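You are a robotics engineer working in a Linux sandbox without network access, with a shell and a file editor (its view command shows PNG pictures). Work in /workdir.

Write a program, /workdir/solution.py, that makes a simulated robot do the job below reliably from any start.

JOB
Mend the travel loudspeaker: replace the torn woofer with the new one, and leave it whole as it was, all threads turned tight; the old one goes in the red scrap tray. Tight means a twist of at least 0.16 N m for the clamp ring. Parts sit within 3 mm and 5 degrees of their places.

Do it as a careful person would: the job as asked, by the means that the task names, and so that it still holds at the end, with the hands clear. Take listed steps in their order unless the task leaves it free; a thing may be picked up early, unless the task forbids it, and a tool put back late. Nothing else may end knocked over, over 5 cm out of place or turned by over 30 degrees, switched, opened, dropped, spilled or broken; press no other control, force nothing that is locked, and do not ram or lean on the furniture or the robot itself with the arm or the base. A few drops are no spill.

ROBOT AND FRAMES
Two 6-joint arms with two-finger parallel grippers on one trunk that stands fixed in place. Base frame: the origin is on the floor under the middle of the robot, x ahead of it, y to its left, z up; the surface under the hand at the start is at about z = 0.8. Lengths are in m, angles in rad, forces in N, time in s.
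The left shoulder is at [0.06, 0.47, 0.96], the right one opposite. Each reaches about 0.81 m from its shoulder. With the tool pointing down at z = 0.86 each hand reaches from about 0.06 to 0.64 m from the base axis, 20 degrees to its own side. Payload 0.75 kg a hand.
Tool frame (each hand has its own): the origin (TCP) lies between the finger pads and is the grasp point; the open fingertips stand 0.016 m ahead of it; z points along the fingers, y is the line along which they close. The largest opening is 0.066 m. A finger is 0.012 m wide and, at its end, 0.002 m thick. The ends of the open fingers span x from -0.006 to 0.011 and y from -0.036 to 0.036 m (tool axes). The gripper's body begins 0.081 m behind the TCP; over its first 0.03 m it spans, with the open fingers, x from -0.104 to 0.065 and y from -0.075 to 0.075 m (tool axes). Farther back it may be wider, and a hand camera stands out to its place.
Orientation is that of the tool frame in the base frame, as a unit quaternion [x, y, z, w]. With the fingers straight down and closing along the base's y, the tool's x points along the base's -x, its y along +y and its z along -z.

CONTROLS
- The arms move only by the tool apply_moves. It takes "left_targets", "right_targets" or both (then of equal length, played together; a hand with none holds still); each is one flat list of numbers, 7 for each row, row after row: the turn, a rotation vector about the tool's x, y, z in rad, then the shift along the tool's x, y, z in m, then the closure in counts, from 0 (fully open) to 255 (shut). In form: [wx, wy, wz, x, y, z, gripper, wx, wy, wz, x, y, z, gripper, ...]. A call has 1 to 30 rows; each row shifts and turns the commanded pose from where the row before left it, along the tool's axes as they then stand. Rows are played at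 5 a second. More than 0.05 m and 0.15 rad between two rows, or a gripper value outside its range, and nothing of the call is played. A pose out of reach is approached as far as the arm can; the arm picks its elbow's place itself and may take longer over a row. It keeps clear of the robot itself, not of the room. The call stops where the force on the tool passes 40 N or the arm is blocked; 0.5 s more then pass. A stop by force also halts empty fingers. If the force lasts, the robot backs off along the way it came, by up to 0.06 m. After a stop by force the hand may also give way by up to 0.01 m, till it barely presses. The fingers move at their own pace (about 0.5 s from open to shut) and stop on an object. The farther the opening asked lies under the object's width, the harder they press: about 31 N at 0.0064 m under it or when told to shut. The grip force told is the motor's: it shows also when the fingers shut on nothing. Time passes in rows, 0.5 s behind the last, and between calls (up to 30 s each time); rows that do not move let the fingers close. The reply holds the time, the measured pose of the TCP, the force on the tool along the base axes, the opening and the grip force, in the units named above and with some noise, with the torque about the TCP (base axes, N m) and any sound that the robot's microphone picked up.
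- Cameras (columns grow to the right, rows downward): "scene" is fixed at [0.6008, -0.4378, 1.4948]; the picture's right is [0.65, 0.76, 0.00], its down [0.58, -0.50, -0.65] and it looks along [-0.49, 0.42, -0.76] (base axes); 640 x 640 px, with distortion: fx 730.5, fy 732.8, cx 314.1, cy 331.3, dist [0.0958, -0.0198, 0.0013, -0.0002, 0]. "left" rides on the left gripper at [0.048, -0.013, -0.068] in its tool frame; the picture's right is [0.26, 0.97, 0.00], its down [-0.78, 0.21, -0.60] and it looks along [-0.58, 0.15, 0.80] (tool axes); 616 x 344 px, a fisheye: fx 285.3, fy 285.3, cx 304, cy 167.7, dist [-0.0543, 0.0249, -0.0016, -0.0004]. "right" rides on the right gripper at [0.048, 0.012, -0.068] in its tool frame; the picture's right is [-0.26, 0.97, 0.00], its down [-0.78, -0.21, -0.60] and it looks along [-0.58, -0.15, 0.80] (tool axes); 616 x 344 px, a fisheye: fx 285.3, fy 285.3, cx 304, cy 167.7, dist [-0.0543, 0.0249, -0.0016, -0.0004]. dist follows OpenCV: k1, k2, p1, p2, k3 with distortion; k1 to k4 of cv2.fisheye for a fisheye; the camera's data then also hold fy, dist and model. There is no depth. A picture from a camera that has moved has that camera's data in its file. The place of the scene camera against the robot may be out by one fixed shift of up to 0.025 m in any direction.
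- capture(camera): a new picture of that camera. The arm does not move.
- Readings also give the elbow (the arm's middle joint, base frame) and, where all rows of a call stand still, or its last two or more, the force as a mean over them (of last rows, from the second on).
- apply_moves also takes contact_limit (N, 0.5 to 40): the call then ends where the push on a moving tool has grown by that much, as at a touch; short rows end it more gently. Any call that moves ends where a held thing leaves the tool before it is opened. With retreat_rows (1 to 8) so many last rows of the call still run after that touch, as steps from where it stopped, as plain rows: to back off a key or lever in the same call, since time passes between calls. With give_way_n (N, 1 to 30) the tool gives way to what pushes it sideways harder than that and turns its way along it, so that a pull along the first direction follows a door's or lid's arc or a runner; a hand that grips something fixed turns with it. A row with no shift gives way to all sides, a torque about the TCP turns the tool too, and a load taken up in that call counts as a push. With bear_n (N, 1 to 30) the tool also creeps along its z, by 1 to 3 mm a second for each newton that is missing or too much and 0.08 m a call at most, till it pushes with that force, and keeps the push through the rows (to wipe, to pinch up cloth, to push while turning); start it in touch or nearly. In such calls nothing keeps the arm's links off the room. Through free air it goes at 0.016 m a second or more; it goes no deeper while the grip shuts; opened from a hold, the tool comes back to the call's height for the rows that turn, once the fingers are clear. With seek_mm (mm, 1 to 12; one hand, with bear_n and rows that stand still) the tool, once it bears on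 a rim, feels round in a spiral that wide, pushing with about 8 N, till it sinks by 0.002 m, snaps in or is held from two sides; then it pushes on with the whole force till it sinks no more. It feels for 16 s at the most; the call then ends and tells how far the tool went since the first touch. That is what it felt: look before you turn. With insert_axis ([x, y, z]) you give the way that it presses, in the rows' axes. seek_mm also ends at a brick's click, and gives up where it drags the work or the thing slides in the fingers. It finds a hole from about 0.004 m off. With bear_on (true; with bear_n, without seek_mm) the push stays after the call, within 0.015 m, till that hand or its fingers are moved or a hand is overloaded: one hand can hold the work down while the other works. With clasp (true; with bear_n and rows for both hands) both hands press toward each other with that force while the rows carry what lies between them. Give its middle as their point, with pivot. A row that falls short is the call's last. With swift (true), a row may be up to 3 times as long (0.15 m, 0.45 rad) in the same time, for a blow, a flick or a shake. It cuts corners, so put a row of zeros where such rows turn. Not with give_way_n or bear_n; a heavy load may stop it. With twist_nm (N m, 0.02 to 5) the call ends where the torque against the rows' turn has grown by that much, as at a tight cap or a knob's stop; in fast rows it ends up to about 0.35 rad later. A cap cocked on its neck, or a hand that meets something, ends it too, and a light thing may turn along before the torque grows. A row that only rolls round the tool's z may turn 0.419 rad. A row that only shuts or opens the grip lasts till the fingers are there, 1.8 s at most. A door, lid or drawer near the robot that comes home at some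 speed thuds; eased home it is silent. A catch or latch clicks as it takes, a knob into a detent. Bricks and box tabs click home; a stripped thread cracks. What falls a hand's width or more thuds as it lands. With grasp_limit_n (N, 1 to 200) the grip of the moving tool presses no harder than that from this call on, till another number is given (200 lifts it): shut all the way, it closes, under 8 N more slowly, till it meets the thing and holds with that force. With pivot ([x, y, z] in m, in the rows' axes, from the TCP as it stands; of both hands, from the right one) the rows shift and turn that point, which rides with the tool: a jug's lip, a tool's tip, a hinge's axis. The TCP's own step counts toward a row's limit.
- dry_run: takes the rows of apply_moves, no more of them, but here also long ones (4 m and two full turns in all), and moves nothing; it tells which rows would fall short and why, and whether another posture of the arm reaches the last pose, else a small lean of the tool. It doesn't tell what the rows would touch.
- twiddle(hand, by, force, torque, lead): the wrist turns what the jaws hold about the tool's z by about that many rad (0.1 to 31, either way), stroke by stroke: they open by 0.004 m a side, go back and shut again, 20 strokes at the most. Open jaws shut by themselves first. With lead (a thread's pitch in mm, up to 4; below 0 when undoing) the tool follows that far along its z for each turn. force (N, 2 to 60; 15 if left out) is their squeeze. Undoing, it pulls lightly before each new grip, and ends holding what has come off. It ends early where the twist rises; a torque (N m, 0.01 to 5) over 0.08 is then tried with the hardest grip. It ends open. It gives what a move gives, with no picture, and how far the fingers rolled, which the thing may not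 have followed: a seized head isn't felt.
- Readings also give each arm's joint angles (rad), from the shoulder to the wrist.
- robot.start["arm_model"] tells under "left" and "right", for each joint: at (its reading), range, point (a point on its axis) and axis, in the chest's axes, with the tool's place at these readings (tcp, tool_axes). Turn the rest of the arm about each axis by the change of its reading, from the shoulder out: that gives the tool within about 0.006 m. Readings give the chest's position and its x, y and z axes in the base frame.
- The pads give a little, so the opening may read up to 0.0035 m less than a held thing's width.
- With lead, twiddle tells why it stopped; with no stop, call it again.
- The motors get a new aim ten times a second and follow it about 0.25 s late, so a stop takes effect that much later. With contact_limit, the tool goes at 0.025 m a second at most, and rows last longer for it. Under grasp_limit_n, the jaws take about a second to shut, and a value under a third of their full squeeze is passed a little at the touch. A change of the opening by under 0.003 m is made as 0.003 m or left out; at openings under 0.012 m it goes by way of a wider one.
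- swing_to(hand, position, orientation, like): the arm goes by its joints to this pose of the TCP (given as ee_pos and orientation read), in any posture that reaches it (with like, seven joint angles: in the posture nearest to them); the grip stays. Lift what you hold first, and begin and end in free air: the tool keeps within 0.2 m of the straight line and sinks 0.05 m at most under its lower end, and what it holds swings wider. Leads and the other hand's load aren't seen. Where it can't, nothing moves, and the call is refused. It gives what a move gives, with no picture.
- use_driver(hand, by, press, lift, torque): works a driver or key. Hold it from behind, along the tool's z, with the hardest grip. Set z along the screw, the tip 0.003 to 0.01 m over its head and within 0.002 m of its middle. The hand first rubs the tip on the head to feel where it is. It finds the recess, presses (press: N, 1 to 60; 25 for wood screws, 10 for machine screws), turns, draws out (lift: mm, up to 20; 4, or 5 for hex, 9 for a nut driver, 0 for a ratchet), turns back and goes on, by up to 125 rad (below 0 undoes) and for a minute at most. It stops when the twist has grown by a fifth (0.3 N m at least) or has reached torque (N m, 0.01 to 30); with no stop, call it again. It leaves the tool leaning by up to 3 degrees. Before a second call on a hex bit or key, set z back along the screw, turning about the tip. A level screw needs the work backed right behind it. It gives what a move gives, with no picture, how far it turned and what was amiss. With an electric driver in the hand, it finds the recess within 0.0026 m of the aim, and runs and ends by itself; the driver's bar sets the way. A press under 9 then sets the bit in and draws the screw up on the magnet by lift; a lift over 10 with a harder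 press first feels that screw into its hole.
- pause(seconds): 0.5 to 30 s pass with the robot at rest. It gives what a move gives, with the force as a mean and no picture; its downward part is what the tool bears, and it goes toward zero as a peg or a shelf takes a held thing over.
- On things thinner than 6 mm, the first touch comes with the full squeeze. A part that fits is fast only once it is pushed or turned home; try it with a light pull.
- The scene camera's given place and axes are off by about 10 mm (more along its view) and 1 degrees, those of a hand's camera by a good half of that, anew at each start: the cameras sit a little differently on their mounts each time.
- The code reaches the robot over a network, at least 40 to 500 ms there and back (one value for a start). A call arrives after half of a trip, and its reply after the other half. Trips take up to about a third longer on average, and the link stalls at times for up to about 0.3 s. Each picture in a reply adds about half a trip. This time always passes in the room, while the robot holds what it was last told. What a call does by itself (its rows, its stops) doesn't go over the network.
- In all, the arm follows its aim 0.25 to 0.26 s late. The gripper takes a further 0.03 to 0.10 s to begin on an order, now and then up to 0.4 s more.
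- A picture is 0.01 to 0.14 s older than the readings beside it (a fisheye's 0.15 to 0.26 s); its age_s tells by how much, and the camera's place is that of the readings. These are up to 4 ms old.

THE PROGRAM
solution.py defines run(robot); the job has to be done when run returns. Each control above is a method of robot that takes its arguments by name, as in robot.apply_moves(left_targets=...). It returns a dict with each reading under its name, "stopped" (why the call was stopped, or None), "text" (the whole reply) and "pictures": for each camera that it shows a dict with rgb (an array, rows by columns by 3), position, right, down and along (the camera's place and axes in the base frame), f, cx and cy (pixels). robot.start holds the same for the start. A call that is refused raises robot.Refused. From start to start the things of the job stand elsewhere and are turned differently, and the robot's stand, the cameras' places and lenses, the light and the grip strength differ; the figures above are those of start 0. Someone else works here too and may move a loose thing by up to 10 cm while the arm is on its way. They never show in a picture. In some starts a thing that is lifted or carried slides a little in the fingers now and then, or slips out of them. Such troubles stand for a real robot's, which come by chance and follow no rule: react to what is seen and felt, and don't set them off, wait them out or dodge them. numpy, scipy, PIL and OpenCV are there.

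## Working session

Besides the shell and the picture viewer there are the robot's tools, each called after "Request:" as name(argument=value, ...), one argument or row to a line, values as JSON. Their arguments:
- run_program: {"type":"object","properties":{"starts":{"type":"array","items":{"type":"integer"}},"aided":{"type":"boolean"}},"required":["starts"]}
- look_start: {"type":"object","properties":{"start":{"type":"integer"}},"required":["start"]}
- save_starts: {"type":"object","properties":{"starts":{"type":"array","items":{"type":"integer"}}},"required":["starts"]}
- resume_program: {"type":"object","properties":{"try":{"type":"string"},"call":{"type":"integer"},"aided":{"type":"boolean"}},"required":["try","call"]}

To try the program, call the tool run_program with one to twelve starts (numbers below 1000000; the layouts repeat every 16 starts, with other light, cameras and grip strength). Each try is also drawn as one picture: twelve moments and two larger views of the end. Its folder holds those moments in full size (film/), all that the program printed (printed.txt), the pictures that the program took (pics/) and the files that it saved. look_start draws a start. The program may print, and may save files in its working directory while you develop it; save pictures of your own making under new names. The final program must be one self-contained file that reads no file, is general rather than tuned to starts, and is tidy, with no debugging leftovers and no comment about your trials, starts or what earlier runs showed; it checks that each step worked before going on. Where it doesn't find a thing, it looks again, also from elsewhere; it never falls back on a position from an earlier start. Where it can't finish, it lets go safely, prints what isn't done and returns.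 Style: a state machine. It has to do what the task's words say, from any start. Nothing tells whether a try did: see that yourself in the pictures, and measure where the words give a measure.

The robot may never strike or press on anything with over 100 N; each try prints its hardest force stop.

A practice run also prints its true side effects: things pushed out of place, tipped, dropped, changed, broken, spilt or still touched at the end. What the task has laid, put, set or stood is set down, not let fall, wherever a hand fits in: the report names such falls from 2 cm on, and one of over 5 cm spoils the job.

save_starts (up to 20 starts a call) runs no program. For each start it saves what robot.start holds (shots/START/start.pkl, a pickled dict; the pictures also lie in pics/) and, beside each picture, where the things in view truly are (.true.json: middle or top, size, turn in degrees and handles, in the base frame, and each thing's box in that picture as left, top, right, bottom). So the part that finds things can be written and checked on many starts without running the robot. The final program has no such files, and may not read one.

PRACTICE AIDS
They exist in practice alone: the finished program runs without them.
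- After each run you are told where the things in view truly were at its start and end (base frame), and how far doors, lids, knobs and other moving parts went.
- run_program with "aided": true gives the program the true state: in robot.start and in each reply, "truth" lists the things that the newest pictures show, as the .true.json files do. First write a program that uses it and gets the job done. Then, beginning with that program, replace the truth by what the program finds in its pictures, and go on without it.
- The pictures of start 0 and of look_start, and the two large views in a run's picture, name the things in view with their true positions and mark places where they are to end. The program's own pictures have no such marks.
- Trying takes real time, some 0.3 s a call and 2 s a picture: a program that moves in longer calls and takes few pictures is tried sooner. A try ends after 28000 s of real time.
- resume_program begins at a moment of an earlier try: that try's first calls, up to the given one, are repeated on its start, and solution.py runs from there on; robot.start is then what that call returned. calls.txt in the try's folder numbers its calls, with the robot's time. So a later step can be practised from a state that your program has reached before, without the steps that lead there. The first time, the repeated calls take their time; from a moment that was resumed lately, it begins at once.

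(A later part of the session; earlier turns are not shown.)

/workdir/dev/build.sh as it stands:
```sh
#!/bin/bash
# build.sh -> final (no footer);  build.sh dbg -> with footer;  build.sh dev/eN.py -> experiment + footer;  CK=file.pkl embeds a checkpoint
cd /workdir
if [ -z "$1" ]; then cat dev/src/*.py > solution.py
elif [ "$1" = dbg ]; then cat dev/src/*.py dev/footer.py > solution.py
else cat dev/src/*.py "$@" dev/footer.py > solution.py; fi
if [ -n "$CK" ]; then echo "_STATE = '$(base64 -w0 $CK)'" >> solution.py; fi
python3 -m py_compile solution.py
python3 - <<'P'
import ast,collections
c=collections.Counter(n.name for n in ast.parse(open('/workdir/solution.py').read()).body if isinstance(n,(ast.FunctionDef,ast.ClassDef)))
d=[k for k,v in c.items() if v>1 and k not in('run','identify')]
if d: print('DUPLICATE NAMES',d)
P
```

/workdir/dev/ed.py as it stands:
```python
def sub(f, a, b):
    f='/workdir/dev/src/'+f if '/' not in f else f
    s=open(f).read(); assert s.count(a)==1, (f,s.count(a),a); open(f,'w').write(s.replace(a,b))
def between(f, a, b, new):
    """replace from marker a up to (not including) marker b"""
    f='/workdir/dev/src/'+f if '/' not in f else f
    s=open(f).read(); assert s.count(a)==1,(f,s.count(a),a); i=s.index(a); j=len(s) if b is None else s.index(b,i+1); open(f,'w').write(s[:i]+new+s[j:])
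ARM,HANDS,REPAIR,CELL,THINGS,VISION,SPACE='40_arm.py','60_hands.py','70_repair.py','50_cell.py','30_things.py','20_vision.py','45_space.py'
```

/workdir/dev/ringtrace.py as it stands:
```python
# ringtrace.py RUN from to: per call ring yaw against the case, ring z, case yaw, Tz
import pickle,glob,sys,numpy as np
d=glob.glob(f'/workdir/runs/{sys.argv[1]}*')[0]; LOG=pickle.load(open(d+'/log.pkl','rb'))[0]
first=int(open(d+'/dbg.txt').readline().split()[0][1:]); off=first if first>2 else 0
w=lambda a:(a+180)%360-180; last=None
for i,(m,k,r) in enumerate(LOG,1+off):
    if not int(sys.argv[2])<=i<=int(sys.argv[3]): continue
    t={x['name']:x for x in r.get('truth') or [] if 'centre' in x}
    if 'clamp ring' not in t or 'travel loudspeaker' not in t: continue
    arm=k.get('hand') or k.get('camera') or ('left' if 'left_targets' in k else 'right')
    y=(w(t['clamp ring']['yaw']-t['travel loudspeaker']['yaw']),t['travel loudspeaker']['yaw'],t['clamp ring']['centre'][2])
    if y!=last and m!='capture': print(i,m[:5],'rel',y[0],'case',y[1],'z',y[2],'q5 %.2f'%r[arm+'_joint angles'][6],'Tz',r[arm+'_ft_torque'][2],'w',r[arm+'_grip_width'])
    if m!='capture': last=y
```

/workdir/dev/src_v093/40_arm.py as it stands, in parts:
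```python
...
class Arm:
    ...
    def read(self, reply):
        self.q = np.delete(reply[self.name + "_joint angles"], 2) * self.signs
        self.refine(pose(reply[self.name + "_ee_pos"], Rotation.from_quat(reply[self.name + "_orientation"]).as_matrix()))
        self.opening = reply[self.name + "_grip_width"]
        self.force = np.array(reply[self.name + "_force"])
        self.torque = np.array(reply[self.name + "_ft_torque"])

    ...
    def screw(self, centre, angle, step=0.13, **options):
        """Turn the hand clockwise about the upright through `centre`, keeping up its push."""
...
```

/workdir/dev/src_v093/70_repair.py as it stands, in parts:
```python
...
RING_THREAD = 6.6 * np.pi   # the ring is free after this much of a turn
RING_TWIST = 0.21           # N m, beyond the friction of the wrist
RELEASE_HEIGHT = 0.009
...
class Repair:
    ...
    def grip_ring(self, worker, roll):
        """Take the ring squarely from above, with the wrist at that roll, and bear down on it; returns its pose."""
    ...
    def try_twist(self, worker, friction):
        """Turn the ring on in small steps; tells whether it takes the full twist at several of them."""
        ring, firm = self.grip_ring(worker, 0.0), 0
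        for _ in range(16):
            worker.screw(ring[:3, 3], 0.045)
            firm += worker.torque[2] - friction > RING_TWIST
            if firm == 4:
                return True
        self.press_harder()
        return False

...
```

```bash
cd /workdir; sed -n '/===== INSERT/,/===== SEAT_RING/p' runs/094_start83/dbg.txt | grep -v "learn\|settle" | cut -c1-260; python3 dev/ramps.py 094
```

```text
[172 p29 t314] ===== INSERT loudspeaker [392  90 824] y-44 t0 | grille [317  25 810] y-1 t0 | ring [448 160 808] y75 t0 | torn [341 238 816] y-31 t0 | new [422 -28 812] y-83 t0
[174 p30 t322] PRINT put the new woofer in: the new woofer stands elsewhere than planned for
[178 p30 t325] ===== INSERT loudspeaker [392  90 824] y-44 t0 | grille [317  25 810] y-1 t0 | ring [448 160 808] y75 t0 | torn [341 238 816] y-31 t0 | new [472 -71 812] y-81 t0
[181 p31 t337] PRINT put the new woofer in: the new woofer stands elsewhere than planned for
[185 p31 t340] ===== SEARCH loudspeaker [392  90 824] y-44 t0 | grille [317  25 810] y-1 t0 | ring [448 160 808] y75 t0 | torn [341 238 816] y-31 t0 | new [472 -71 812] y-81 t0
[187 p32 t343] ===== INSERT loudspeaker [392  90 824] y-44 t0 | grille [317  25 810] y-1 t0 | ring [448 160 808] y75 t0 | torn [341 238 816] y-31 t0 | new [472 -71 812] y-81 t0
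[204 p36 t378] seat new woofer [-0.8 -2.3 31.1] w 0.0386
[209 p37 t383] seat new woofer [ 0.1 -0.4 22.4] w 0.0386
[227 p38 t403] ===== SEAT_RING loudspeaker [392  90 824] y-44 t0 | grille [317  25 810] y-1 t0 | ring [448 160 808] y75 t0 | torn [341 238 816] y-31 t0 | new [370 111 843] y1 t0
094/80 f0.03 21@2 27@4 26@7 30@9 30@12 spin 0
094/81 f0.03 20@0 38@-1 34@0 36@0 58@-1 spin 5
094/82 f0.03 6@2 26@4 26@7 29@9 32@11 spin 0
094/83 f0.06 27@1 27@4 26@6 33@8 30@11 17@14 47@14 44@14 spin 3
094/84 f0.04 21@2 31@4 31@6 31@9 16@10 33@12 spin 0
094/85 f0.04 19@1 22@4 27@6 31@9 30@11 30@14 spin 0
094/86 f0.02 26@1 24@3 6@6 1@9 29@10 48@11 spin 0
094/87 f0.01 25@1 30@4 28@6 6@9 21@11 26@12 spin 0
094/89 f0.04 24@2 27@4 4@7 5@10 19@12 31@14 41@15 18@15 21@15 5@15 33@15 spin 1
094/90 f0.02 17@1 22@3 26@5 26@8 4@11 31@12 28@15 spin 0
094/91 f0.03 20@2 7@5 13@8 31@9 29@12 48@13 37@14 spin 2
094/92 f0.03 17@2 25@4 26@7 25@9 30@12 spin 0
```

```bash
cd /workdir; python3 - <<'P'
exec(open('dev/ed.py').read())
sub(REPAIR, """        \"\"\"Turn the ring on in small steps; tells whether it takes the full twist at several of them.\"\"\"
        ring, firm = self.grip_ring(worker, 0.0), 0
        for _ in range(16):
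            worker.screw(ring[:3, 3], 0.045)
            firm += worker.torque[2] - friction > RING_TWIST
            if firm == 4:
                return True
""", """        \"\"\"Turn the ring on in small steps; tells whether it takes the full twist, and to spare, at three or more of them.\"\"\"
        ring, surplus = self.grip_ring(worker, 0.0), 0.0
        for _ in range(16):
            worker.screw(ring[:3, 3], 0.045)
            surplus += np.clip(worker.torque[2] - friction - RING_TWIST, 0, 0.12)
            if surplus > 0.33:
                return True
""")
sub(REPAIR, "RING_TWIST = 0.21 ", "RING_TWIST = 0.18 ")
P
dev/build.sh dbg
```

```text
(no output)
```

Request:
run_program(
  starts=[69,71,74,75,76,88,93,94,95,96,98,99],
  aided=true,
)

```text
start 69: the program ran to its end; ended at 683 s after 411 calls; force stops 0; side effects: none; picture: runs/095_start69/film.png
truly, at the start (base frame, m): travel loudspeaker middle [0.327, -0.013, 0.824], turned -65.0 degrees; new woofer middle [0.236, -0.193, 0.812], turned -7.0 degrees; clamp ring middle [0.314, 0.015, 0.851], turned -65.0 degrees; round grille middle [0.314, 0.015, 0.852], turned -65.0 degrees; torn woofer middle [0.314, 0.015, 0.843], turned -65.0 degrees; red scrap tray top [0.29, 0.19, 0.804], turned -87.0 degrees; scrap tray middle [0.29, 0.19, 0.812], turned -87.0 degrees; bottom cover middle [0.601, -0.05, 0.802], turned -88.0 degrees; index card middle [0.54, 0.215, 0.801], turned 0.0 degrees; screw tray middle [0.55, -0.355, 0.804], turned -90.0 degrees; fault note middle [0.61, 0.07, 0.802], turned -82.0 degrees; battery link middle [0.574, -0.389, 0.804], turned -82.0 degrees; rubber stamp middle [0.645, 0.185, 0.833], turned -90.0 degrees; right-channel speaker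 middle [0.652, -0.342, 0.805], turned -90.0 degrees
truly, at the end (base frame, m): travel loudspeaker middle [0.324, -0.01, 0.824], turned -65.0 degrees; new woofer middle [0.311, 0.018, 0.843], turned -27.0 degrees; clamp ring middle [0.311, 0.018, 0.851], turned -95.0 degrees; round grille middle [0.311, 0.018, 0.852], turned -65.0 degrees; torn woofer middle [0.291, 0.189, 0.816], turned -60.0 degrees; red scrap tray top [0.29, 0.19, 0.804], turned -87.0 degrees; screw tray middle [0.55, -0.355, 0.804], turned -90.0 degrees; battery link middle [0.574, -0.389, 0.804], turned -82.0 degrees; scrap tray middle [0.29, 0.19, 0.812], turned -87.0 degrees; laptop middle [0.613, -0.65, 0.813], turned -90.0 degrees; laptop lid middle [0.611, -0.65, 0.802], turned to -0.0 degrees (shut 0.0, open 125.0); right-channel speaker middle [0.652, -0.342, 0.805], turned -90.0 degrees; index card middle [0.54, 0.215, 0.801], turned 0.0 degrees; port board middle [0.682, -0.492, 0.817], turned -90.0 degrees; left-channel speaker middle [0.634, -0.703, 0.825], turned -59.0 degrees
truly, parts that move: laptop lid turns from 0 (shut) to 125 (open) degrees: -0 at the start, -0 to -0 on the way, -0 at the end
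The loudspeaker is mended.

start 71: the program ran to its end; ended at 857 s after 462 calls; force stops 0; side effects: none; picture: runs/095_start71/film.png
truly, at the start (base frame, m): travel loudspeaker middle [0.281, -0.079, 0.824], turned -51.0 degrees; new woofer middle [0.247, -0.197, 0.812], turned 12.0 degrees; clamp ring middle [0.261, -0.055, 0.851], turned -51.0 degrees; round grille middle [0.261, -0.055, 0.852], turned -51.0 degrees; torn woofer middle [0.261, -0.055, 0.843], turned -51.0 degrees; red scrap tray top [0.29, 0.14, 0.804], turned -87.0 degrees; scrap tray middle [0.29, 0.14, 0.812], turned -87.0 degrees; bottom cover middle [0.601, -0.1, 0.802], turned -88.0 degrees; screw tray middle [0.55, -0.405, 0.804], turned -90.0 degrees; battery link middle [0.574, -0.439, 0.804], turned -82.0 degrees; index card middle [0.54, 0.165, 0.801], turned 0.0 degrees; fault note middle [0.61, 0.02, 0.802], turned -82.0 degrees; right-channel speaker middle [0.652, -0.392, 0.805], turned -90.0 degrees
truly, at the end (base frame, m): travel loudspeaker middle [0.281, -0.083, 0.824], turned -51.0 degrees; new woofer middle [0.262, -0.058, 0.843], turned 23.0 degrees; clamp ring middle [0.261, -0.059, 0.851], turned -9.0 degrees; round grille middle [0.261, -0.059, 0.852], turned -48.0 degrees; torn woofer middle [0.264, 0.147, 0.821], turned -110.0 degrees; red scrap tray top [0.29, 0.14, 0.804], turned -87.0 degrees; screw tray middle [0.55, -0.405, 0.804], turned -90.0 degrees; battery link middle [0.574, -0.439, 0.804], turned -82.0 degrees; right-channel speaker middle [0.652, -0.392, 0.805], turned -90.0 degrees; laptop middle [0.613, -0.7, 0.813], turned -90.0 degrees; port board middle [0.682, -0.542, 0.817], turned -90.0 degrees; scrap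 tray middle [0.29, 0.14, 0.812], turned -87.0 degrees; laptop lid middle [0.611, -0.7, 0.802], turned to -0.0 degrees (shut 0.0, open 125.0); index card middle [0.54, 0.165, 0.801], turned 0.0 degrees
truly, parts that move: laptop lid turns from 0 (shut) to 125 (open) degrees: -0 at the start, -0 to -0 on the way, -0 at the end; glue drying box power key slides from 0 (shut) to 2 (open) mm: -0 at the start, -0 to -0 on the way, -0 at the end
unscrew the clamp ring: the right arm was stopped in row 8 (right hand): the held thing left the tool
put the torn woofer in the scrap tray: the left arm was stopped in row 16 (left hand): the held thing left the tool
The loudspeaker is mended.

start 74: the program ran to its end; ended at 729 s after 379 calls; force stops 0; side effects: none; picture: runs/095_start74/film.png
truly, at the start (base frame, m): travel loudspeaker middle [0.297, -0.164, 0.824], turned -97.0 degrees; new woofer middle [0.456, -0.228, 0.812], turned 34.0 degrees; clamp ring middle [0.3, -0.133, 0.851], turned -97.0 degrees; round grille middle [0.3, -0.133, 0.852], turned -97.0 degrees; torn woofer middle [0.3, -0.133, 0.843], turned -97.0 degrees; red scrap tray top [0.427, -0.083, 0.804], turned 130.0 degrees; scrap tray middle [0.427, -0.083, 0.812], turned 130.0 degrees; index card middle [0.59, 0.065, 0.801], turned 0.0 degrees; fault note middle [0.66, -0.08, 0.802], turned -82.0 degrees; screw tray middle [0.6, -0.505, 0.804], turned -90.0 degrees
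truly, at the end (base frame, m): travel loudspeaker middle [0.296, -0.165, 0.824], turned -99.0 degrees; new woofer middle [0.3, -0.133, 0.843], turned 55.0 degrees; clamp ring middle [0.3, -0.134, 0.851], turned -120.0 degrees; round grille middle [0.3, -0.134, 0.852], turned -97.0 degrees; torn woofer middle [0.429, -0.083, 0.816], turned -89.0 degrees; red scrap tray top [0.427, -0.083, 0.804], turned 130.0 degrees; screw tray middle [0.6, -0.505, 0.804], turned -90.0 degrees; battery link middle [0.624, -0.539, 0.804], turned -82.0 degrees; right-channel speaker middle [0.702, -0.492, 0.805], turned -90.0 degrees
truly, parts that move: glue drying box power key slides from 0 (shut) to 2 (open) mm: -0 at the start, -0 to -0 on the way, -0 at the end
The loudspeaker is mended.

start 75: the program ran to its end; ended at 1070 s after 445 calls; force stops 1, the hardest at 40 N; side effects: ts ring on the floor; picture: runs/095_start75/film.png
truly, at the start (base frame, m): travel loudspeaker middle [0.324, 0.084, 0.824], turned -91.0 degrees; new woofer middle [0.441, 0.09, 0.812], turned 146.0 degrees; clamp ring middle [0.324, 0.115, 0.851], turned -91.0 degrees; round grille middle [0.324, 0.115, 0.852], turned -91.0 degrees; torn woofer middle [0.324, 0.115, 0.843], turned -91.0 degrees; red scrap tray top [0.34, 0.24, 0.804], turned -87.0 degrees; scrap tray middle [0.34, 0.24, 0.812], turned -87.0 degrees; bottom cover middle [0.651, 0.0, 0.802], turned -88.0 degrees; index card middle [0.59, 0.265, 0.801], turned 0.0 degrees; fault note middle [0.66, 0.12, 0.802], turned -82.0 degrees; screw tray middle [0.6, -0.305, 0.804], turned -90.0 degrees
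truly, at the end (base frame, m): travel loudspeaker middle [0.336, 0.09, 0.824], turned -73.0 degrees; new woofer middle [0.434, 0.073, 0.812], turned -102.0 degrees; round grille middle [0.457, 0.172, 0.81], turned 0.0 degrees; torn woofer middle [0.34, 0.229, 0.816], turned -138.0 degrees; red scrap tray top [0.342, 0.233, 0.804], turned -87.0 degrees; scrap tray middle [0.342, 0.233, 0.812], turned -87.0 degrees; laptop middle [0.663, -0.6, 0.813], turned -90.0 degrees; screw tray middle [0.6, -0.305, 0.804], turned -90.0 degrees; battery link middle [0.624, -0.339, 0.804], turned -82.0 degrees; index card middle [0.59, 0.265, 0.801], turned 0.0 degrees; board screw middle [0.614, -0.278, 0.805], turned -50.0 degrees; laptop lid middle [0.661, -0.6, 0.802], turned to -0.0 degrees (shut 0.0, open 125.0); board screw middle [0.63, -0.282, 0.805], turned 30.0 degrees; left-channel speaker middle [0.684, -0.653, 0.825], turned -59.0 degrees; port board middle [0.732, -0.442, 0.817], turned -90.0 degrees
truly, parts that move: laptop lid turns from 0 (shut) to 125 (open) degrees: -0 at the start, -0 to -0 on the way, -0 at the end; glue drying box power key slides from 0 (shut) to 2 (open) mm: -0 at the start, -0 to -0 on the way, -0 at the end
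put the torn woofer in the scrap tray: the left arm was stopped in row 7 (left hand): the held thing left the tool
put the new woofer in: the left arm was stopped in row 9 (left hand): the held thing left the tool
turn the clamp ring tight: the left arm was stopped in row 1 (left hand): the force on the tool passed its limit at 40 N (the readings are from after the stop)
turn the clamp ring tight: the clamp ring is not where it was
find a thing: the clamp ring is nowhere to be seen
find a thing: the clamp ring is nowhere to be seen
find a thing: the clamp ring is nowhere to be seen
find a thing: the clamp ring is nowhere to be seen
Not done: find a thing; set the clamp ring on its thread; turn the clamp ring tight; set the grille on; press the grille home; check the work.

start 76: the program ran to its end; ended at 595 s after 398 calls; force stops 0; side effects: none; picture: runs/095_start76/film.png
truly, at the start (base frame, m): travel loudspeaker middle [0.349, -0.016, 0.824], turned -83.0 degrees; new woofer middle [0.248, 0.019, 0.812], turned 157.0 degrees; clamp ring middle [0.345, 0.015, 0.851], turned -83.0 degrees; round grille middle [0.345, 0.015, 0.852], turned -83.0 degrees; torn woofer middle [0.345, 0.015, 0.843], turned -83.0 degrees; red scrap tray top [0.34, 0.14, 0.804], turned -87.0 degrees; scrap tray middle [0.34, 0.14, 0.812], turned -87.0 degrees; index card middle [0.59, 0.165, 0.801], turned 0.0 degrees
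truly, at the end (base frame, m): travel loudspeaker middle [0.347, -0.016, 0.824], turned -86.0 degrees; new woofer middle [0.345, 0.014, 0.843], turned 153.0 degrees; clamp ring middle [0.345, 0.014, 0.851], turned 9.0 degrees; round grille middle [0.345, 0.014, 0.852], turned -86.0 degrees; torn woofer middle [0.344, 0.137, 0.816], turned -60.0 degrees; red scrap tray top [0.341, 0.139, 0.804], turned -87.0 degrees; screw tray middle [0.6, -0.405, 0.804], turned -90.0 degrees; battery link middle [0.624, -0.439, 0.804], turned -82.0 degrees; board screw middle [0.614, -0.359, 0.805], turned -90.0 degrees; board screw middle [0.63, -0.363, 0.805], turned -10.0 degrees; scrap tray middle [0.341, 0.139, 0.812], turned -87.0 degrees; right-channel speaker middle [0.702, -0.392, 0.805], turned -90.0 degrees; laptop middle [0.663, -0.7, 0.813], turned -90.0 degrees
truly, parts that move: glue drying box power key slides from 0 (shut) to 2 (open) mm: -0 at the start, -0 to -0 on the way, -0 at the end
The loudspeaker is mended.

start 88: the program ran to its end; ended at 715 s after 393 calls; force stops 0; side effects: none; picture: runs/095_start88/film.png
truly, at the start (base frame, m): travel loudspeaker middle [0.359, -0.045, 0.824], turned -19.0 degrees; new woofer middle [0.354, -0.183, 0.812], turned 61.0 degrees; clamp ring middle [0.33, -0.035, 0.851], turned -19.0 degrees; round grille middle [0.33, -0.035, 0.852], turned -19.0 degrees; torn woofer middle [0.33, -0.035, 0.843], turned -19.0 degrees; red scrap tray top [0.29, 0.19, 0.804], turned -87.0 degrees; scrap tray middle [0.29, 0.19, 0.812], turned -87.0 degrees; index card middle [0.54, 0.215, 0.801], turned 0.0 degrees; fault note middle [0.61, 0.07, 0.802], turned -82.0 degrees; rubber stamp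 middle [0.645, 0.185, 0.833], turned -90.0 degrees; bottom cover middle [0.601, -0.05, 0.802], turned -88.0 degrees
truly, at the end (base frame, m): travel loudspeaker middle [0.358, -0.044, 0.824], turned -16.0 degrees; new woofer middle [0.329, -0.035, 0.843], turned 75.0 degrees; clamp ring middle [0.329, -0.036, 0.851], turned 71.0 degrees; round grille middle [0.329, -0.036, 0.852], turned -16.0 degrees; torn woofer middle [0.293, 0.187, 0.816], turned -120.0 degrees; red scrap tray top [0.29, 0.19, 0.804], turned -87.0 degrees; screw tray middle [0.55, -0.355, 0.804], turned -90.0 degrees; scrap tray middle [0.29, 0.19, 0.812], turned -87.0 degrees; laptop middle [0.613, -0.65, 0.813], turned -90.0 degrees; laptop lid middle [0.611, -0.65, 0.802], turned to -0.0 degrees (shut 0.0, open 125.0); right-channel speaker middle [0.652, -0.342, 0.805], turned -90.0 degrees; port board middle [0.682, -0.492, 0.817], turned -90.0 degrees; index card middle [0.54, 0.215, 0.801], turned 0.0 degrees; left-channel speaker middle [0.634, -0.703, 0.825], turned -59.0 degrees
truly, parts that move: laptop lid turns from 0 (shut) to 125 (open) degrees: -0 at the start, -0 to -0 on the way, -0 at the end
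The loudspeaker is mended.

start 93: the program ran to its end; ended at 770 s after 430 calls; force stops 0; side effects: none; picture: runs/095_start93/film.png
truly, at the start (base frame, m): travel loudspeaker middle [0.495, -0.091, 0.824], turned -46.0 degrees; new woofer middle [0.378, -0.041, 0.812], turned 29.0 degrees; clamp ring middle [0.474, -0.068, 0.851], turned -46.0 degrees; round grille middle [0.474, -0.068, 0.852], turned -46.0 degrees; torn woofer middle [0.474, -0.068, 0.843], turned -46.0 degrees; red scrap tray top [0.475, 0.15, 0.804], turned 71.0 degrees; scrap tray middle [0.475, 0.15, 0.812], turned 71.0 degrees; index card middle [0.69, 0.215, 0.801], turned 0.0 degrees
truly, at the end (base frame, m): travel loudspeaker middle [0.486, -0.099, 0.824], turned -46.0 degrees; new woofer middle [0.465, -0.077, 0.843], turned -48.0 degrees; clamp ring middle [0.464, -0.077, 0.851], turned 45.0 degrees; round grille middle [0.464, -0.077, 0.852], turned -46.0 degrees; torn woofer middle [0.478, 0.147, 0.816], turned 31.0 degrees; red scrap tray top [0.476, 0.15, 0.804], turned 71.0 degrees; scrap tray middle [0.476, 0.15, 0.812], turned 71.0 degrees; screw tray middle [0.7, -0.355, 0.804], turned -90.0 degrees
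The loudspeaker is mended.

start 94: the program ran to its end; ended at 764 s after 489 calls; force stops 1, the hardest at 50 N; side effects: none; picture: runs/095_start94/film.png
truly, at the start (base frame, m): travel loudspeaker middle [0.432, 0.021, 0.824], turned -139.0 degrees; new woofer middle [0.494, -0.107, 0.812], turned -63.0 degrees; clamp ring middle [0.456, 0.042, 0.851], turned -139.0 degrees; round grille middle [0.456, 0.042, 0.852], turned -139.0 degrees; torn woofer middle [0.456, 0.042, 0.843], turned -139.0 degrees; red scrap tray top [0.39, 0.24, 0.804], turned -87.0 degrees; scrap tray middle [0.39, 0.24, 0.812], turned -87.0 degrees; index card middle [0.64, 0.265, 0.801], turned 0.0 degrees; fault note middle [0.71, 0.12, 0.802], turned -82.0 degrees; rubber stamp middle [0.745, 0.235, 0.833], turned -90.0 degrees; bottom cover middle [0.701, 0.0, 0.802], turned -88.0 degrees
truly, at the end (base frame, m): travel loudspeaker middle [0.419, 0.044, 0.824], turned -140.0 degrees; new woofer middle [0.442, 0.064, 0.843], turned -144.0 degrees; clamp ring middle [0.443, 0.064, 0.851], turned -83.0 degrees; round grille middle [0.443, 0.064, 0.852], turned -141.0 degrees; torn woofer middle [0.394, 0.238, 0.816], turned -18.0 degrees; red scrap tray top [0.39, 0.24, 0.804], turned -87.0 degrees; scrap tray middle [0.39, 0.24, 0.812], turned -87.0 degrees; screw tray middle [0.65, -0.305, 0.804], turned -90.0 degrees; index card middle [0.64, 0.265, 0.801], turned 0.0 degrees; battery link middle [0.674, -0.339, 0.804], turned -82.0 degrees; laptop middle [0.713, -0.6, 0.813], turned -90.0 degrees
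truly, parts that move: glue drying box power key slides from 0 (shut) to 2 (open) mm: -0 at the start, -0 to -0 on the way, -0 at the end
turn the clamp ring tight: the fingers have not closed on the clamp ring
turn the clamp ring tight: the speaker has moved
slide the speaker within reach: the left arm was stopped in row 1 (left hand): the force on the tool passed its limit at 50 N (the readings are from after the stop)
The loudspeaker is mended.

start 95: the program ran to its end; ended at 674 s after 430 calls; force stops 0; side effects: none; picture: runs/095_start95/film.png
truly, at the start (base frame, m): travel loudspeaker middle [0.357, -0.253, 0.824], turned -103.0 degrees; new woofer middle [0.253, -0.205, 0.812], turned 77.0 degrees; clamp ring middle [0.364, -0.223, 0.851], turned -103.0 degrees; round grille middle [0.364, -0.223, 0.852], turned -103.0 degrees; torn woofer middle [0.364, -0.223, 0.843], turned -103.0 degrees; red scrap tray top [0.335, 0.01, 0.804], turned -33.0 degrees; screw tray middle [0.55, -0.455, 0.804], turned -90.0 degrees; battery link middle [0.574, -0.489, 0.804], turned -82.0 degrees; right-channel speaker middle [0.652, -0.442, 0.805], turned -90.0 degrees
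truly, at the end (base frame, m): travel loudspeaker middle [0.353, -0.247, 0.824], turned -104.0 degrees; new woofer middle [0.361, -0.216, 0.843], turned 63.0 degrees; clamp ring middle [0.361, -0.217, 0.851], turned 4.0 degrees; round grille middle [0.361, -0.217, 0.852], turned -102.0 degrees; torn woofer middle [0.342, 0.01, 0.816], turned -89.0 degrees; red scrap tray top [0.341, 0.01, 0.804], turned -32.0 degrees; screw tray middle [0.55, -0.455, 0.804], turned -90.0 degrees; battery link middle [0.574, -0.489, 0.804], turned -82.0 degrees; right-channel speaker middle [0.652, -0.442, 0.805], turned -90.0 degrees; port board middle [0.682, -0.592, 0.817], turned -90.0 degrees; laptop middle [0.613, -0.75, 0.813], turned -90.0 degrees
truly, parts that move: glue drying box power key slides from 0 (shut) to 2 (open) mm: -0 at the start, -0 to -0 on the way, -0 at the end; glue drying box lid turns from 0 (shut) to 100 (open) degrees: -0 at the start, -0 to -0 on the way, -0 at the end
The loudspeaker is mended.

start 96: the program ran to its end; ended at 733 s after 433 calls; force stops 0; side effects: none; picture: runs/095_start96/film.png
truly, at the start (base frame, m): travel loudspeaker middle [0.365, -0.234, 0.824], turned -85.0 degrees; new woofer middle [0.265, -0.139, 0.812], turned -158.0 degrees; clamp ring middle [0.362, -0.203, 0.851], turned -85.0 degrees; round grille middle [0.362, -0.203, 0.852], turned -85.0 degrees; torn woofer middle [0.362, -0.203, 0.843], turned -85.0 degrees; red scrap tray top [0.319, 0.005, 0.804], turned -20.0 degrees; scrap tray middle [0.319, 0.005, 0.812], turned -20.0 degrees; screw tray middle [0.55, -0.455, 0.804], turned -90.0 degrees; index card middle [0.54, 0.115, 0.801], turned 0.0 degrees; battery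 link middle [0.574, -0.489, 0.804], turned -82.0 degrees; right-channel speaker middle [0.652, -0.442, 0.805], turned -90.0 degrees; fault note middle [0.61, -0.03, 0.802], turned -82.0 degrees; bottom cover middle [0.601, -0.15, 0.802], turned -88.0 degrees; rubber stamp middle [0.645, 0.085, 0.833], turned -90.0 degrees; star driver middle [0.775, -0.395, 0.872], turned -90.0 degrees; five point driver middle [0.775, -0.431, 0.872], turned -90.0 degrees
truly, at the end (base frame, m): travel loudspeaker middle [0.35, -0.216, 0.824], turned -86.0 degrees; new woofer middle [0.347, -0.185, 0.843], turned -169.0 degrees; clamp ring middle [0.347, -0.186, 0.851], turned -52.0 degrees; round grille middle [0.347, -0.186, 0.852], turned 95.0 degrees; torn woofer middle [0.317, 0.009, 0.816], turned -41.0 degrees; red scrap tray top [0.316, 0.006, 0.804], turned -21.0 degrees; screw tray middle [0.55, -0.455, 0.804], turned -90.0 degrees; battery link middle [0.574, -0.489, 0.804], turned -82.0 degrees; right-channel speaker middle [0.652, -0.442, 0.805], turned -90.0 degrees; laptop middle [0.613, -0.75, 0.813], turned -90.0 degrees
truly, parts that move: glue drying box power key slides from 0 (shut) to 2 (open) mm: -0 at the start, -0 to -0 on the way, -0 at the end; glue drying box lid turns from 0 (shut) to 100 (open) degrees: -0 at the start, -0 to -0 on the way, -0 at the end
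set the grille on: the grille is not where it was
The loudspeaker is mended.

start 98: the program ran to its end; ended at 624 s after 402 calls; force stops 0; side effects: none; picture: runs/095_start98/film.png
truly, at the start (base frame, m): travel loudspeaker middle [0.403, -0.09, 0.824], turned -89.0 degrees; new woofer middle [0.324, -0.034, 0.812], turned -145.0 degrees; clamp ring middle [0.403, -0.059, 0.851], turned -89.0 degrees; round grille middle [0.403, -0.059, 0.852], turned -89.0 degrees; torn woofer middle [0.403, -0.059, 0.843], turned -89.0 degrees; red scrap tray top [0.32, 0.127, 0.804], turned 135.0 degrees; scrap tray middle [0.32, 0.127, 0.812], turned 135.0 degrees; bottom cover middle [0.651, -0.05, 0.802], turned -88.0 degrees; screw tray middle [0.6, -0.355, 0.804], turned -90.0 degrees; index card middle [0.59, 0.215, 0.801], turned 0.0 degrees
truly, at the end (base frame, m): travel loudspeaker middle [0.403, -0.088, 0.824], turned -87.0 degrees; new woofer middle [0.401, -0.057, 0.843], turned -173.0 degrees; clamp ring middle [0.402, -0.057, 0.851], turned -80.0 degrees; round grille middle [0.402, -0.057, 0.852], turned -88.0 degrees; torn woofer middle [0.321, 0.123, 0.816], turned 30.0 degrees; red scrap tray top [0.32, 0.127, 0.804], turned 135.0 degrees; screw tray middle [0.6, -0.355, 0.804], turned -90.0 degrees; battery link middle [0.624, -0.389, 0.804], turned -82.0 degrees; laptop middle [0.663, -0.65, 0.813], turned -90.0 degrees; scrap tray middle [0.32, 0.127, 0.812], turned 135.0 degrees; index card middle [0.59, 0.215, 0.801], turned 0.0 degrees; laptop lid middle [0.661, -0.65, 0.802], turned to -0.0 degrees (shut 0.0, open 125.0); right-channel speaker middle [0.702, -0.342, 0.805], turned -90.0 degrees; port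 board middle [0.732, -0.492, 0.817], turned -90.0 degrees
truly, parts that move: laptop lid turns from 0 (shut) to 125 (open) degrees: -0 at the start, -0 to -0 on the way, -0 at the end; glue drying box power key slides from 0 (shut) to 2 (open) mm: -0 at the start, -0 to -0 on the way, -0 at the end
The loudspeaker is mended.

start 99: the program ran to its end; ended at 702 s after 393 calls; force stops 0; side effects: none; picture: runs/095_start99/film.png
truly, at the start (base frame, m): travel loudspeaker middle [0.392, 0.09, 0.824], turned -43.0 degrees; new woofer middle [0.422, -0.028, 0.812], turned -83.0 degrees; clamp ring middle [0.369, 0.111, 0.851], turned -43.0 degrees; round grille middle [0.369, 0.111, 0.852], turned -43.0 degrees; torn woofer middle [0.369, 0.111, 0.843], turned -43.0 degrees; red scrap tray top [0.34, 0.24, 0.804], turned -87.0 degrees; scrap tray middle [0.34, 0.24, 0.812], turned -87.0 degrees; bottom cover middle [0.651, 0.0, 0.802], turned -88.0 degrees; screw tray middle [0.6, -0.305, 0.804], turned -90.0 degrees; fault note middle [0.66, 0.12, 0.802], turned -82.0 degrees; index card middle [0.59, 0.265, 0.801], turned 0.0 degrees
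truly, at the end (base frame, m): travel loudspeaker middle [0.39, 0.089, 0.824], turned -44.0 degrees; new woofer middle [0.368, 0.11, 0.843], turned -2.0 degrees; clamp ring middle [0.368, 0.11, 0.851], turned 47.0 degrees; round grille middle [0.368, 0.11, 0.852], turned -43.0 degrees; torn woofer middle [0.341, 0.238, 0.816], turned -31.0 degrees; red scrap tray top [0.34, 0.24, 0.804], turned -87.0 degrees; scrap tray middle [0.34, 0.24, 0.812], turned -87.0 degrees; screw tray middle [0.6, -0.305, 0.804], turned -90.0 degrees; battery link middle [0.624, -0.339, 0.804], turned -82.0 degrees; laptop middle [0.663, -0.6, 0.813], turned -90.0 degrees; index card middle [0.59, 0.265, 0.801], turned 0.0 degrees; board screw middle [0.614, -0.278, 0.805], turned -50.0 degrees; board screw middle [0.63, -0.282, 0.805], turned 30.0 degrees; board screw middle [0.614, -0.259, 0.805], turned -90.0 degrees; laptop lid middle [0.661, -0.6, 0.802], turned to -0.0 degrees (shut 0.0, open 125.0); board screw middle [0.63, -0.263, 0.805], turned -10.0 degrees
truly, parts that move: laptop lid turns from 0 (shut) to 125 (open) degrees: -0 at the start, -0 to -0 on the way, -0 at the end; glue drying box power key slides from 0 (shut) to 2 (open) mm: -0 at the start, -0 to -0 on the way, -0 at the end
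The loudspeaker is mended.
```

```bash
cd /workdir; grep -E "=====|PRINT|judge|identify|seat |screw" runs/095_start75/dbg.txt | sed -n '/===== SCRAP/,$p' | cut -c1-230 | head -48
```

```text
[142 p24 t341] ===== SCRAP loudspeaker [324  84 824] y-91 t0 | grille [457 172 810] y0 t0 | ring [397  45 808] y14 t0 | torn [324 115 843] y-91 t0 | new [441  90 812] y146 t0
[154 p26 t364] PRINT put the torn woofer in the scrap tray: the left arm was stopped in row 7 (left hand): the held thing left the tool
[162 p26 t375] ===== SEARCH loudspeaker [323  84 824] y-91 t0 | grille [457 172 810] y0 t0 | ring [397  45 808] y14 t0 | torn [324 116 843] y-91 t0 | new [441  90 812] y146 t0
[168 p29 t391] identify torn woofer 2 [333.1 116.2 861. ] (array([331.2, 115.1, 850.7]), 23) | [' torn [324 116 843] y-91 t0 ']
[168 p29 t391] judge torn woofer [-3.3 -2.6  6.2] 23.0
[168 p29 t391] ===== SCRAP loudspeaker [323  84 824] y-91 t0 | grille [457 172 810] y0 t0 | ring [397  45 808] y14 t0 | torn [324 116 843] y-91 t0 | new [441  90 812] y146 t0
[200 p34 t454] ===== INSERT loudspeaker [323  85 824] y-91 t0 | grille [457 172 810] y0 t0 | ring [397  45 808] y14 t0 | torn [340 229 816] y-138 t0 | new [441  90 812] y146 t0
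[212 p36 t480] PRINT put the new woofer in: the left arm was stopped in row 9 (left hand): the held thing left the tool
[220 p36 t492] ===== SEARCH loudspeaker [323  85 824] y-91 t0 | grille [457 172 810] y0 t0 | ring [397  45 808] y14 t0 | torn [340 229 816] y-138 t0 | new [441  87 812] y148 t0
[226 p39 t503] identify new woofer 2 [450.2  87.5 825. ] (array([448.9,  87.9, 812.2]), 1) | [' new [441  87 812] y148 t0']
[226 p39 t503] judge new woofer [ 27.2 117.  -31.3] 1.4
[226 p39 t503] ===== INSERT loudspeaker [323  85 824] y-91 t0 | grille [457 172 810] y0 t0 | ring [397  45 808] y14 t0 | torn [340 229 816] y-138 t0 | new [441  87 812] y148 t0
[243 p43 t544] seat new woofer [ 0.7  1.6 21.6] w 0.0385
[247 p44 t549] seat new woofer [-1.5  0.3 21.7] w 0.0385
[261 p45 t572] ===== SEAT_RING loudspeaker [323  84 824] y-91 t0 | grille [457 172 810] y0 t0 | ring [397  45 808] y14 t0 | torn [340 229 816] y-138 t0 | new [324 115 843] y151 t0
[276 p49 t598] seat clamp ring [-1.  -0.6 28.8] w 0.0503
[282 p50 t607] seat clamp ring [-0.3 -0.2 24.8] w 0.0503
[291 p51 t619] seat clamp ring [-0.1  0.1 14.2] w 0.051
[295 p52 t626] ===== TIGHTEN loudspeaker [323  84 824] y-91 t0 | grille [457 172 810] y0 t0 | ring [324 115 856] y13 t0 | torn [340 229 816] y-138 t0 | new [324 115 843] y151 t0
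[310 p53 t659] PRINT turn the clamp ring tight: the left arm was stopped in row 1 (left hand): the force on the tool passed its limit at 40 N (the readings are from after the stop)
[319 p53 t673] ===== TIGHTEN loudspeaker [336  90 824] y-73 t0 | grille [457 172 810] y0 t0 | ring [593 435   8] y-172 t0 | torn [340 229 816] y-138 t0 | new [434  73 812] y-102 t180
[326 p54 t683] PRINT turn the clamp ring tight: the clamp ring is not where it was
[330 p54 t689] ===== SEARCH loudspeaker [336  90 824] y-73 t0 | grille [457 172 810] y0 t0 | ring [593 435   8] y-172 t0 | torn [340 229 816] y-138 t0 | new [434  73 812] y-102 t180
[332 p55 t691] ===== SEARCH loudspeaker [336  90 824] y-73 t0 | grille [457 172 810] y0 t0 | ring [593 435   8] y-172 t0 | torn [340 229 816] y-138 t0 | new [434  73 812] y-102 t180
[355 p65 t774] PRINT find a thing: the clamp ring is nowhere to be seen
[359 p65 t785] ===== SEARCH loudspeaker [336  90 824] y-73 t0 | grille [457 172 810] y0 t0 | torn [340 229 816] y-138 t0 | new [434  73 812] y-102 t180
[382 p75 t867] PRINT find a thing: the clamp ring is nowhere to be seen
[386 p75 t877] ===== SEARCH loudspeaker [336  90 824] y-73 t0 | grille [457 172 810] y0 t0 | torn [340 229 816] y-138 t0 | new [434  73 812] y-102 t180
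[388 p76 t881] ===== SEARCH loudspeaker [336  90 824] y-73 t0 | grille [457 172 810] y0 t0 | torn [340 229 816] y-138 t0 | new [434  73 812] y-102 t180
[411 p86 t960] PRINT find a thing: the clamp ring is nowhere to be seen
[415 p86 t969] ===== SEARCH loudspeaker [336  90 824] y-73 t0 | grille [457 172 810] y0 t0 | torn [340 229 816] y-138 t0 | new [434  73 812] y-102 t180
[417 p87 t973] ===== SEARCH loudspeaker [336  90 824] y-73 t0 | grille [457 172 810] y0 t0 | torn [340 229 816] y-138 t0 | new [434  73 812] y-102 t180
[440 p97 t1057] PRINT find a thing: the clamp ring is nowhere to be seen
[445 p97 t1070] PRINT Not done: find a thing; set the clamp ring on its thread; turn the clamp ring tight; set the grille on; press the grille home; check the work.
[445 p97 t1070] ===== END loudspeaker [336  90 824] y-73 t0 | grille [457 172 810] y0 t0 | torn [340 229 816] y-138 t0 | new [434  73 812] y-102 t180
```

```bash
cd /workdir; grep -E "=====|PRINT|judge|identify|seat |screw" runs/095_start94/dbg.txt | sed -n '/===== SEAT_RING/,/===== FIT_G/p' | cut -c1-230 | head -40
```

```text
[232 p39 t407] ===== SEAT_RING loudspeaker [417  38 824] y-134 t0 | grille [372 120 810] y-120 t0 | ring [483 153 808] y-18 t0 | torn [394 238 816] y-18 t0 | new [438  60 843] y-77 t0
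[246 p43 t433] seat clamp ring [ 1.2  0.2 31.8] w 0.0497
[250 p44 t437] seat clamp ring [ 0.4  0.1 22.3] w 0.0497
[261 p45 t447] seat clamp ring [ 0.3 -0.7 12.3] w 0.0505
[272 p46 t457] seat clamp ring [ 0.1  0.1 14.9] w 0.0505
[276 p47 t462] ===== TIGHTEN loudspeaker [417  38 824] y-134 t0 | grille [372 120 810] y-120 t0 | ring [438  60 856] y-63 t0 | torn [394 238 816] y-18 t0 | new [438  60 843] y-77 t0
[297 p49 t499] screw 5.6 Tz 0.01 F 12.5 z 865.7 w 0.0491
[314 p51 t530] screw 5.6 Tz 0.04 F 15.1 z 863.7 w 0.05
[329 p52 t552] PRINT turn the clamp ring tight: the fingers have not closed on the clamp ring
[338 p52 t562] ===== TIGHTEN loudspeaker [425  27 824] y-136 t0 | grille [372 120 810] y-120 t0 | ring [448  49 853] y53 t0 | torn [394 238 816] y-18 t0 | new [448  49 843] y-89 t0
[345 p53 t569] PRINT turn the clamp ring tight: the speaker has moved
[349 p53 t573] ===== SEARCH loudspeaker [425  27 824] y-136 t0 | grille [372 120 810] y-120 t0 | ring [448  49 853] y53 t0 | torn [394 238 816] y-18 t0 | new [448  49 843] y-89 t0
[351 p54 t575] ===== SLIDE loudspeaker [425  27 824] y-136 t0 | grille [372 120 810] y-120 t0 | ring [448  49 853] y53 t0 | torn [394 238 816] y-18 t0 | new [448  49 843] y-89 t0
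[366 p56 t601] PRINT slide the speaker within reach: the left arm was stopped in row 1 (left hand): the force on the tool passed its limit at 50 N (the readings are from after the stop)
[375 p56 t610] ===== TIGHTEN loudspeaker [420  43 824] y-139 t0 | grille [372 120 810] y-120 t0 | ring [443  63 853] y4 t0 | torn [394 238 816] y-18 t0 | new [443  63 843] y-142 t0
[395 p58 t647] screw 5.6 Tz 0.08 F 14.0 z 864.2 w 0.0502
[413 p60 t673] screw 5.6 Tz 0.06 F 0.0 z 863.8 w 0.05
[429 p62 t692] screw 0.04 Tz 0.2 F 10.8 z 861.9 w 0.0491
[430 p62 t693] screw 0.04 Tz 0.26 F 16.7 z 861.8 w 0.0491
[431 p62 t694] screw 0.04 Tz 0.26 F 9.0 z 861.9 w 0.0491
[432 p62 t695] screw 0.04 Tz 0.26 F 16.0 z 861.8 w 0.0491
[433 p62 t696] screw 0.04 Tz 0.32 F 14.6 z 861.8 w 0.0491
[434 p62 t697] screw 0.04 Tz 0.24 F 16.6 z 861.7 w 0.0491
[435 p62 t698] screw 0.04 Tz 0.33 F 15.3 z 861.7 w 0.0491
[441 p63 t704] ===== FIT_GRILLE loudspeaker [419  44 824] y-140 t0 | grille [372 120 810] y-120 t0 | ring [443  64 851] y-83 t0 | torn [394 238 816] y-18 t0 | new [442  64 843] y-144 t0
```

```bash
cd /workdir; cat dev/tr.py | head -20; python3 dev/calls.py 095_start75 289 312 left | cut -c1-170; python3 dev/ringtrace.py 095_start75 289 312; echo; python3 dev/calls.py 095_start94 314 330 left | cut -c1-170;  python3 dev/ringtrace.py 095_start94 314 368; python3 dev/calls.py 095_start94 360 367 left | cut -c1-170
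```

```text
# tr.py RUN a b arm: readings with the truth per call
import sys,pickle,glob,numpy as np
np.set_printoptions(precision=1,suppress=True,linewidth=220)
d=glob.glob(f'/workdir/runs/{sys.argv[1]}*')[0]; LOG,V=pickle.load(open(d+'/log.pkl','rb'))
first=int(open(d+'/dbg.txt').readline().split()[0][1:]); off=first if first>2 else 0
a,b=int(sys.argv[2]),int(sys.argv[3]); names=sys.argv[4] if len(sys.argv)>4 else 'sgrn'
N=dict(s='travel loudspeaker',g='round grille',r='clamp ring',n='new woofer',t='torn woofer')
for i,(m,k,r) in enumerate(LOG,1+off):
    if not a<=i<=b: continue
    T={t['name']:t for t in r.get('truth') or [] if 'centre' in t}
    s=' | '.join(f"{c} {np.round(np.array(T[N[c]]['centre'])*1e3).astype(int)} y{T[N[c]]['yaw']:.0f} t{T[N[c]]['tilt']}" for c in names if N[c] in T)
    if m=='capture': print(i,'look'); continue
    arm=k.get('hand') or ('left' if 'left_targets' in k else 'right')
    print(' '.join(f"{i} {m[:2]}{arm[0]} z{r[arm+'_ee_pos'][2]*1e3:.1f} q{r[arm+'_joint angles'][6]:.2f} F{np.round(r[arm+'_force']).astype(int)} T{r[arm+'_ft_torque'][2]:.2f} w{r[arm+'_grip_width']*1e3:.1f} {s}".split()))
289 apply l n2 t618 p[321.8 123.8 882. ] q5 -2.07 F[-1 0 -1] Tz0.02 w50.3
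290 apply l n2 t619 p[321.9 123.8 882.1] q5 -2.07 F[ 0 -1 0] Tz0.00 w51.0 {'grasp_limit_n': 2}
291 look l louds [323 84 824] y-91 t0 | grill [457 172 810] y0 t0 | ring [324 116 866] y13 t1 | torn [340 229 816] y-138 t0 | new [324 115 843] y151 t0
292 apply l n1 t622 p[322. 123.8 882.2] q5 -2.07 F[1 0 0] Tz0.01 w55.0 {'grasp_limit_n': 2}
293 apply l n1 t624 p[322. 123.7 882.2] q5 -2.07 F[ 1 -1 1] Tz0.06 w66.0 {'grasp_limit_n': 200}
294 apply l n4 t626 p[321.6 124.2 887.9] q5 -2.07 F[ 0 -1 -2] Tz-0.04 w66.0
295 look l ring [324 115 856] y13 t0
296 apply l n2 t628 p[321.1 123.5 890. ] q5 -2.10 F[ 0 1 -1] Tz0.00 w66.0
297 apply l n2 t630 p[321.2 122.9 891.3] q5 -2.12 F[ 0 -1 -1] Tz0.00 w66.0
298 apply l n2 t631 p[321.5 122.9 891.7] q5 -2.15 F[ 2 -1 -1] Tz0.04 w66.0
299 apply l n2 t632 p[321.6 122.7 892.1] q5 -2.18 F[ 0 -2 -1] Tz0.03 w66.0
300 apply l n2 t634 p[321.7 121.7 892.7] q5 -2.22 F[ 2 -2 -1] Tz-0.01 w66.0
301 apply l n30 t641 p[324.9 120.5 902.3] q5 1.12 F[-2 3 0] Tz-0.01 w66.0
302 apply l n16 t645 p[324.7 121. 903.3] q5 2.80 F[-2 2 0] Tz-0.03 w66.0
303 look l 
304 apply l n2 t648 p[326.1 122. 889.1] q5 2.80 F[ 0 -1 1] Tz-0.02 w66.0
305 swing l n0 t649 p[326.1 122. 887.7] q5 2.80 F[-1 1 1] Tz0.02 w66.0
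306 apply l n7 t652 p[326.5 121.2 870.2] q5 2.81 F[0 0 0] Tz-0.02 w66.0
307 apply l n2 t653 p[326.2 121.2 869.9] q5 2.81 F[ 0 -1 0] Tz0.00 w66.0
308 apply l n2 t655 p[326. 122.3 869.1] q5 2.81 F[ 2 -2 0] Tz0.00 w66.0
309 apply l n2 t656 p[325.6 122.8 868.9] q5 2.81 F[-1 2 0] Tz0.03 w66.0
310 apply l n1 t659 p[326.4 122.5 871.2] q5 2.80 F[1 1 0] Tz0.00 w43.2 {'grasp_limit_n': 4} stopped in row 1 (left hand): the force on the tool passed i
311 swing l n0 t661 p[327.1 123.2 871.4] q5 2.80 F[0 2 0] Tz0.00 w39.8 thud
312 apply l n2 t662 p[327.2 123.1 871.5] q5 2.80 F[1 0 0] Tz0.02 w39.8
289 apply rel 104.0 case -91.0 z 0.866 q5 -2.07 Tz 0.02 w 0.0503
292 apply rel 104.0 case -91.0 z 0.856 q5 -2.07 Tz 0.01 w 0.055
310 apply rel -130.0 case -77.0 z 0.324 q5 2.80 Tz 0.0 w 0.0432
311 swing rel -95.0 case -77.0 z 0.008 q5 2.80 Tz 0.0 w 0.0398

314 apply l n15 t530 p[440.1 65. 863.9] q5 -2.79 F[ 2 -2 15] Tz0.04 w50.0 {'twist_nm': 0.12}
315 apply l n2 t531 p[440. 64.9 864. ] q5 -2.79 F[-2 3 0] Tz0.01 w50.0
316 apply l n2 t532 p[439.9 64.9 864. ] q5 -2.79 F[-2 3 0] Tz0.03 w50.8 {'grasp_limit_n': 2}
317 apply l n1 t533 p[439.7 65.2 864.1] q5 -2.79 F[-3 3 -1] Tz-0.01 w54.8 {'grasp_limit_n': 2}
318 apply l n1 t535 p[439.3 65.3 864.2] q5 -2.79 F[-2 2 -2] Tz0.00 w65.9 {'grasp_limit_n': 200}
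319 apply l n7 t537 p[438.6 66.1 882.5] q5 -2.79 F[ 0 0 -2] Tz0.02 w65.9
320 apply l n20 t541 p[439.2 65.1 887.2] q5 2.80 F[ 1 -1 -1] Tz-0.02 w65.9
321 look l louds [417 39 824] y-133 t0 | grill [372 120 810] y-120 t0 | ring [438 61 853] y16 t0 | torn [394 238 816] y-18 t0 | new [438 61 843] y-77 t0
322 apply l n2 t543 p[439.4 65.9 881.4] q5 2.79 F[ 5 -5 0] Tz-0.01 w65.9
323 swing l n0 t544 p[439.5 66.1 881.4] q5 2.79 F[ 3 -4 0] Tz-0.02 w65.9
324 apply l n7 t546 p[439.9 65.1 867.2] q5 2.79 F[ 2 -1 1] Tz0.00 w65.9
325 apply l n2 t546 p[440.4 65.5 866.3] q5 2.79 F[ 2 -2 0] Tz-0.02 w65.9
326 apply l n2 t548 p[439.1 66.5 863.9] q5 2.79 F[ 3 -3 0] Tz-0.03 w65.9
327 apply l n2 t548 p[438.9 66.6 863.6] q5 2.79 F[ 3 -4 0] Tz0.01 w65.9
328 apply l n1 t551 p[441.9 68.2 865.1] q5 2.79 F[ 4 -1 2] Tz0.04 w47.0 {'grasp_limit_n': 4}
329 apply l n2 t552 p[441.8 68.2 865. ] q5 2.79 F[ 4 -2 1] Tz0.06 w46.2 {'grasp_limit_n': 200}
330 swing l n0 t553 p[441.8 68.2 865. ] q5 2.80 F[ 0 0 -2] Tz0.02 w46.2
314 apply rel 149.0 case -133.0 z 0.853 q5 -2.79 Tz 0.04 w 0.05
328 apply rel -171.0 case -136.0 z 0.853 q5 2.79 Tz 0.04 w 0.047
363 apply rel -178.0 case -129.0 z 0.853 q5 -1.97 Tz 0.03 w 0.05
366 apply rel 143.0 case -142.0 z 0.854 q5 -1.96 Tz -0.03 w 0.0613
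368 apply rel 143.0 case -139.0 z 0.853 q5 -1.96 Tz -0.04 w 0.0537
360 apply l n2 t593 p[445.2 52.8 863.1] q5 -1.98 F[ 1 -2 0] Tz0.00 w65.9
361 apply l n1 t595 p[444.7 52.2 863. ] q5 -1.98 F[ 3 -4 1] Tz0.01 w51.0 {'grasp_limit_n': 4}
362 apply l n2 t596 p[444.7 52.2 863. ] q5 -1.98 F[ 2 -5 1] Tz0.06 w50.0 {'grasp_limit_n': 200}
363 apply l n5 t597 p[438. 61.6 863.1] q5 -1.97 F[ 8 -6 -1] Tz0.03 w50.0
364 apply l n2 t598 p[437.9 61.6 863.2] q5 -1.97 F[-1 0 1] Tz0.00 w50.0
365 apply l n2 t599 p[438. 61.6 863.2] q5 -1.97 F[0 2 1] Tz-0.01 w51.0 {'grasp_limit_n': 2}
366 apply l n1 t601 p[436.2 67.3 870.5] q5 -1.96 F[ 3 -4 0] Tz-0.03 w61.3 {'grasp_limit_n': 2} stopped in row 1 (left hand): the force on the tool passed i
367 swing l n0 t601 p[436.1 67. 870.6] q5 -1.96 F[ 1 -1 -1] Tz0.03 w61.0
```

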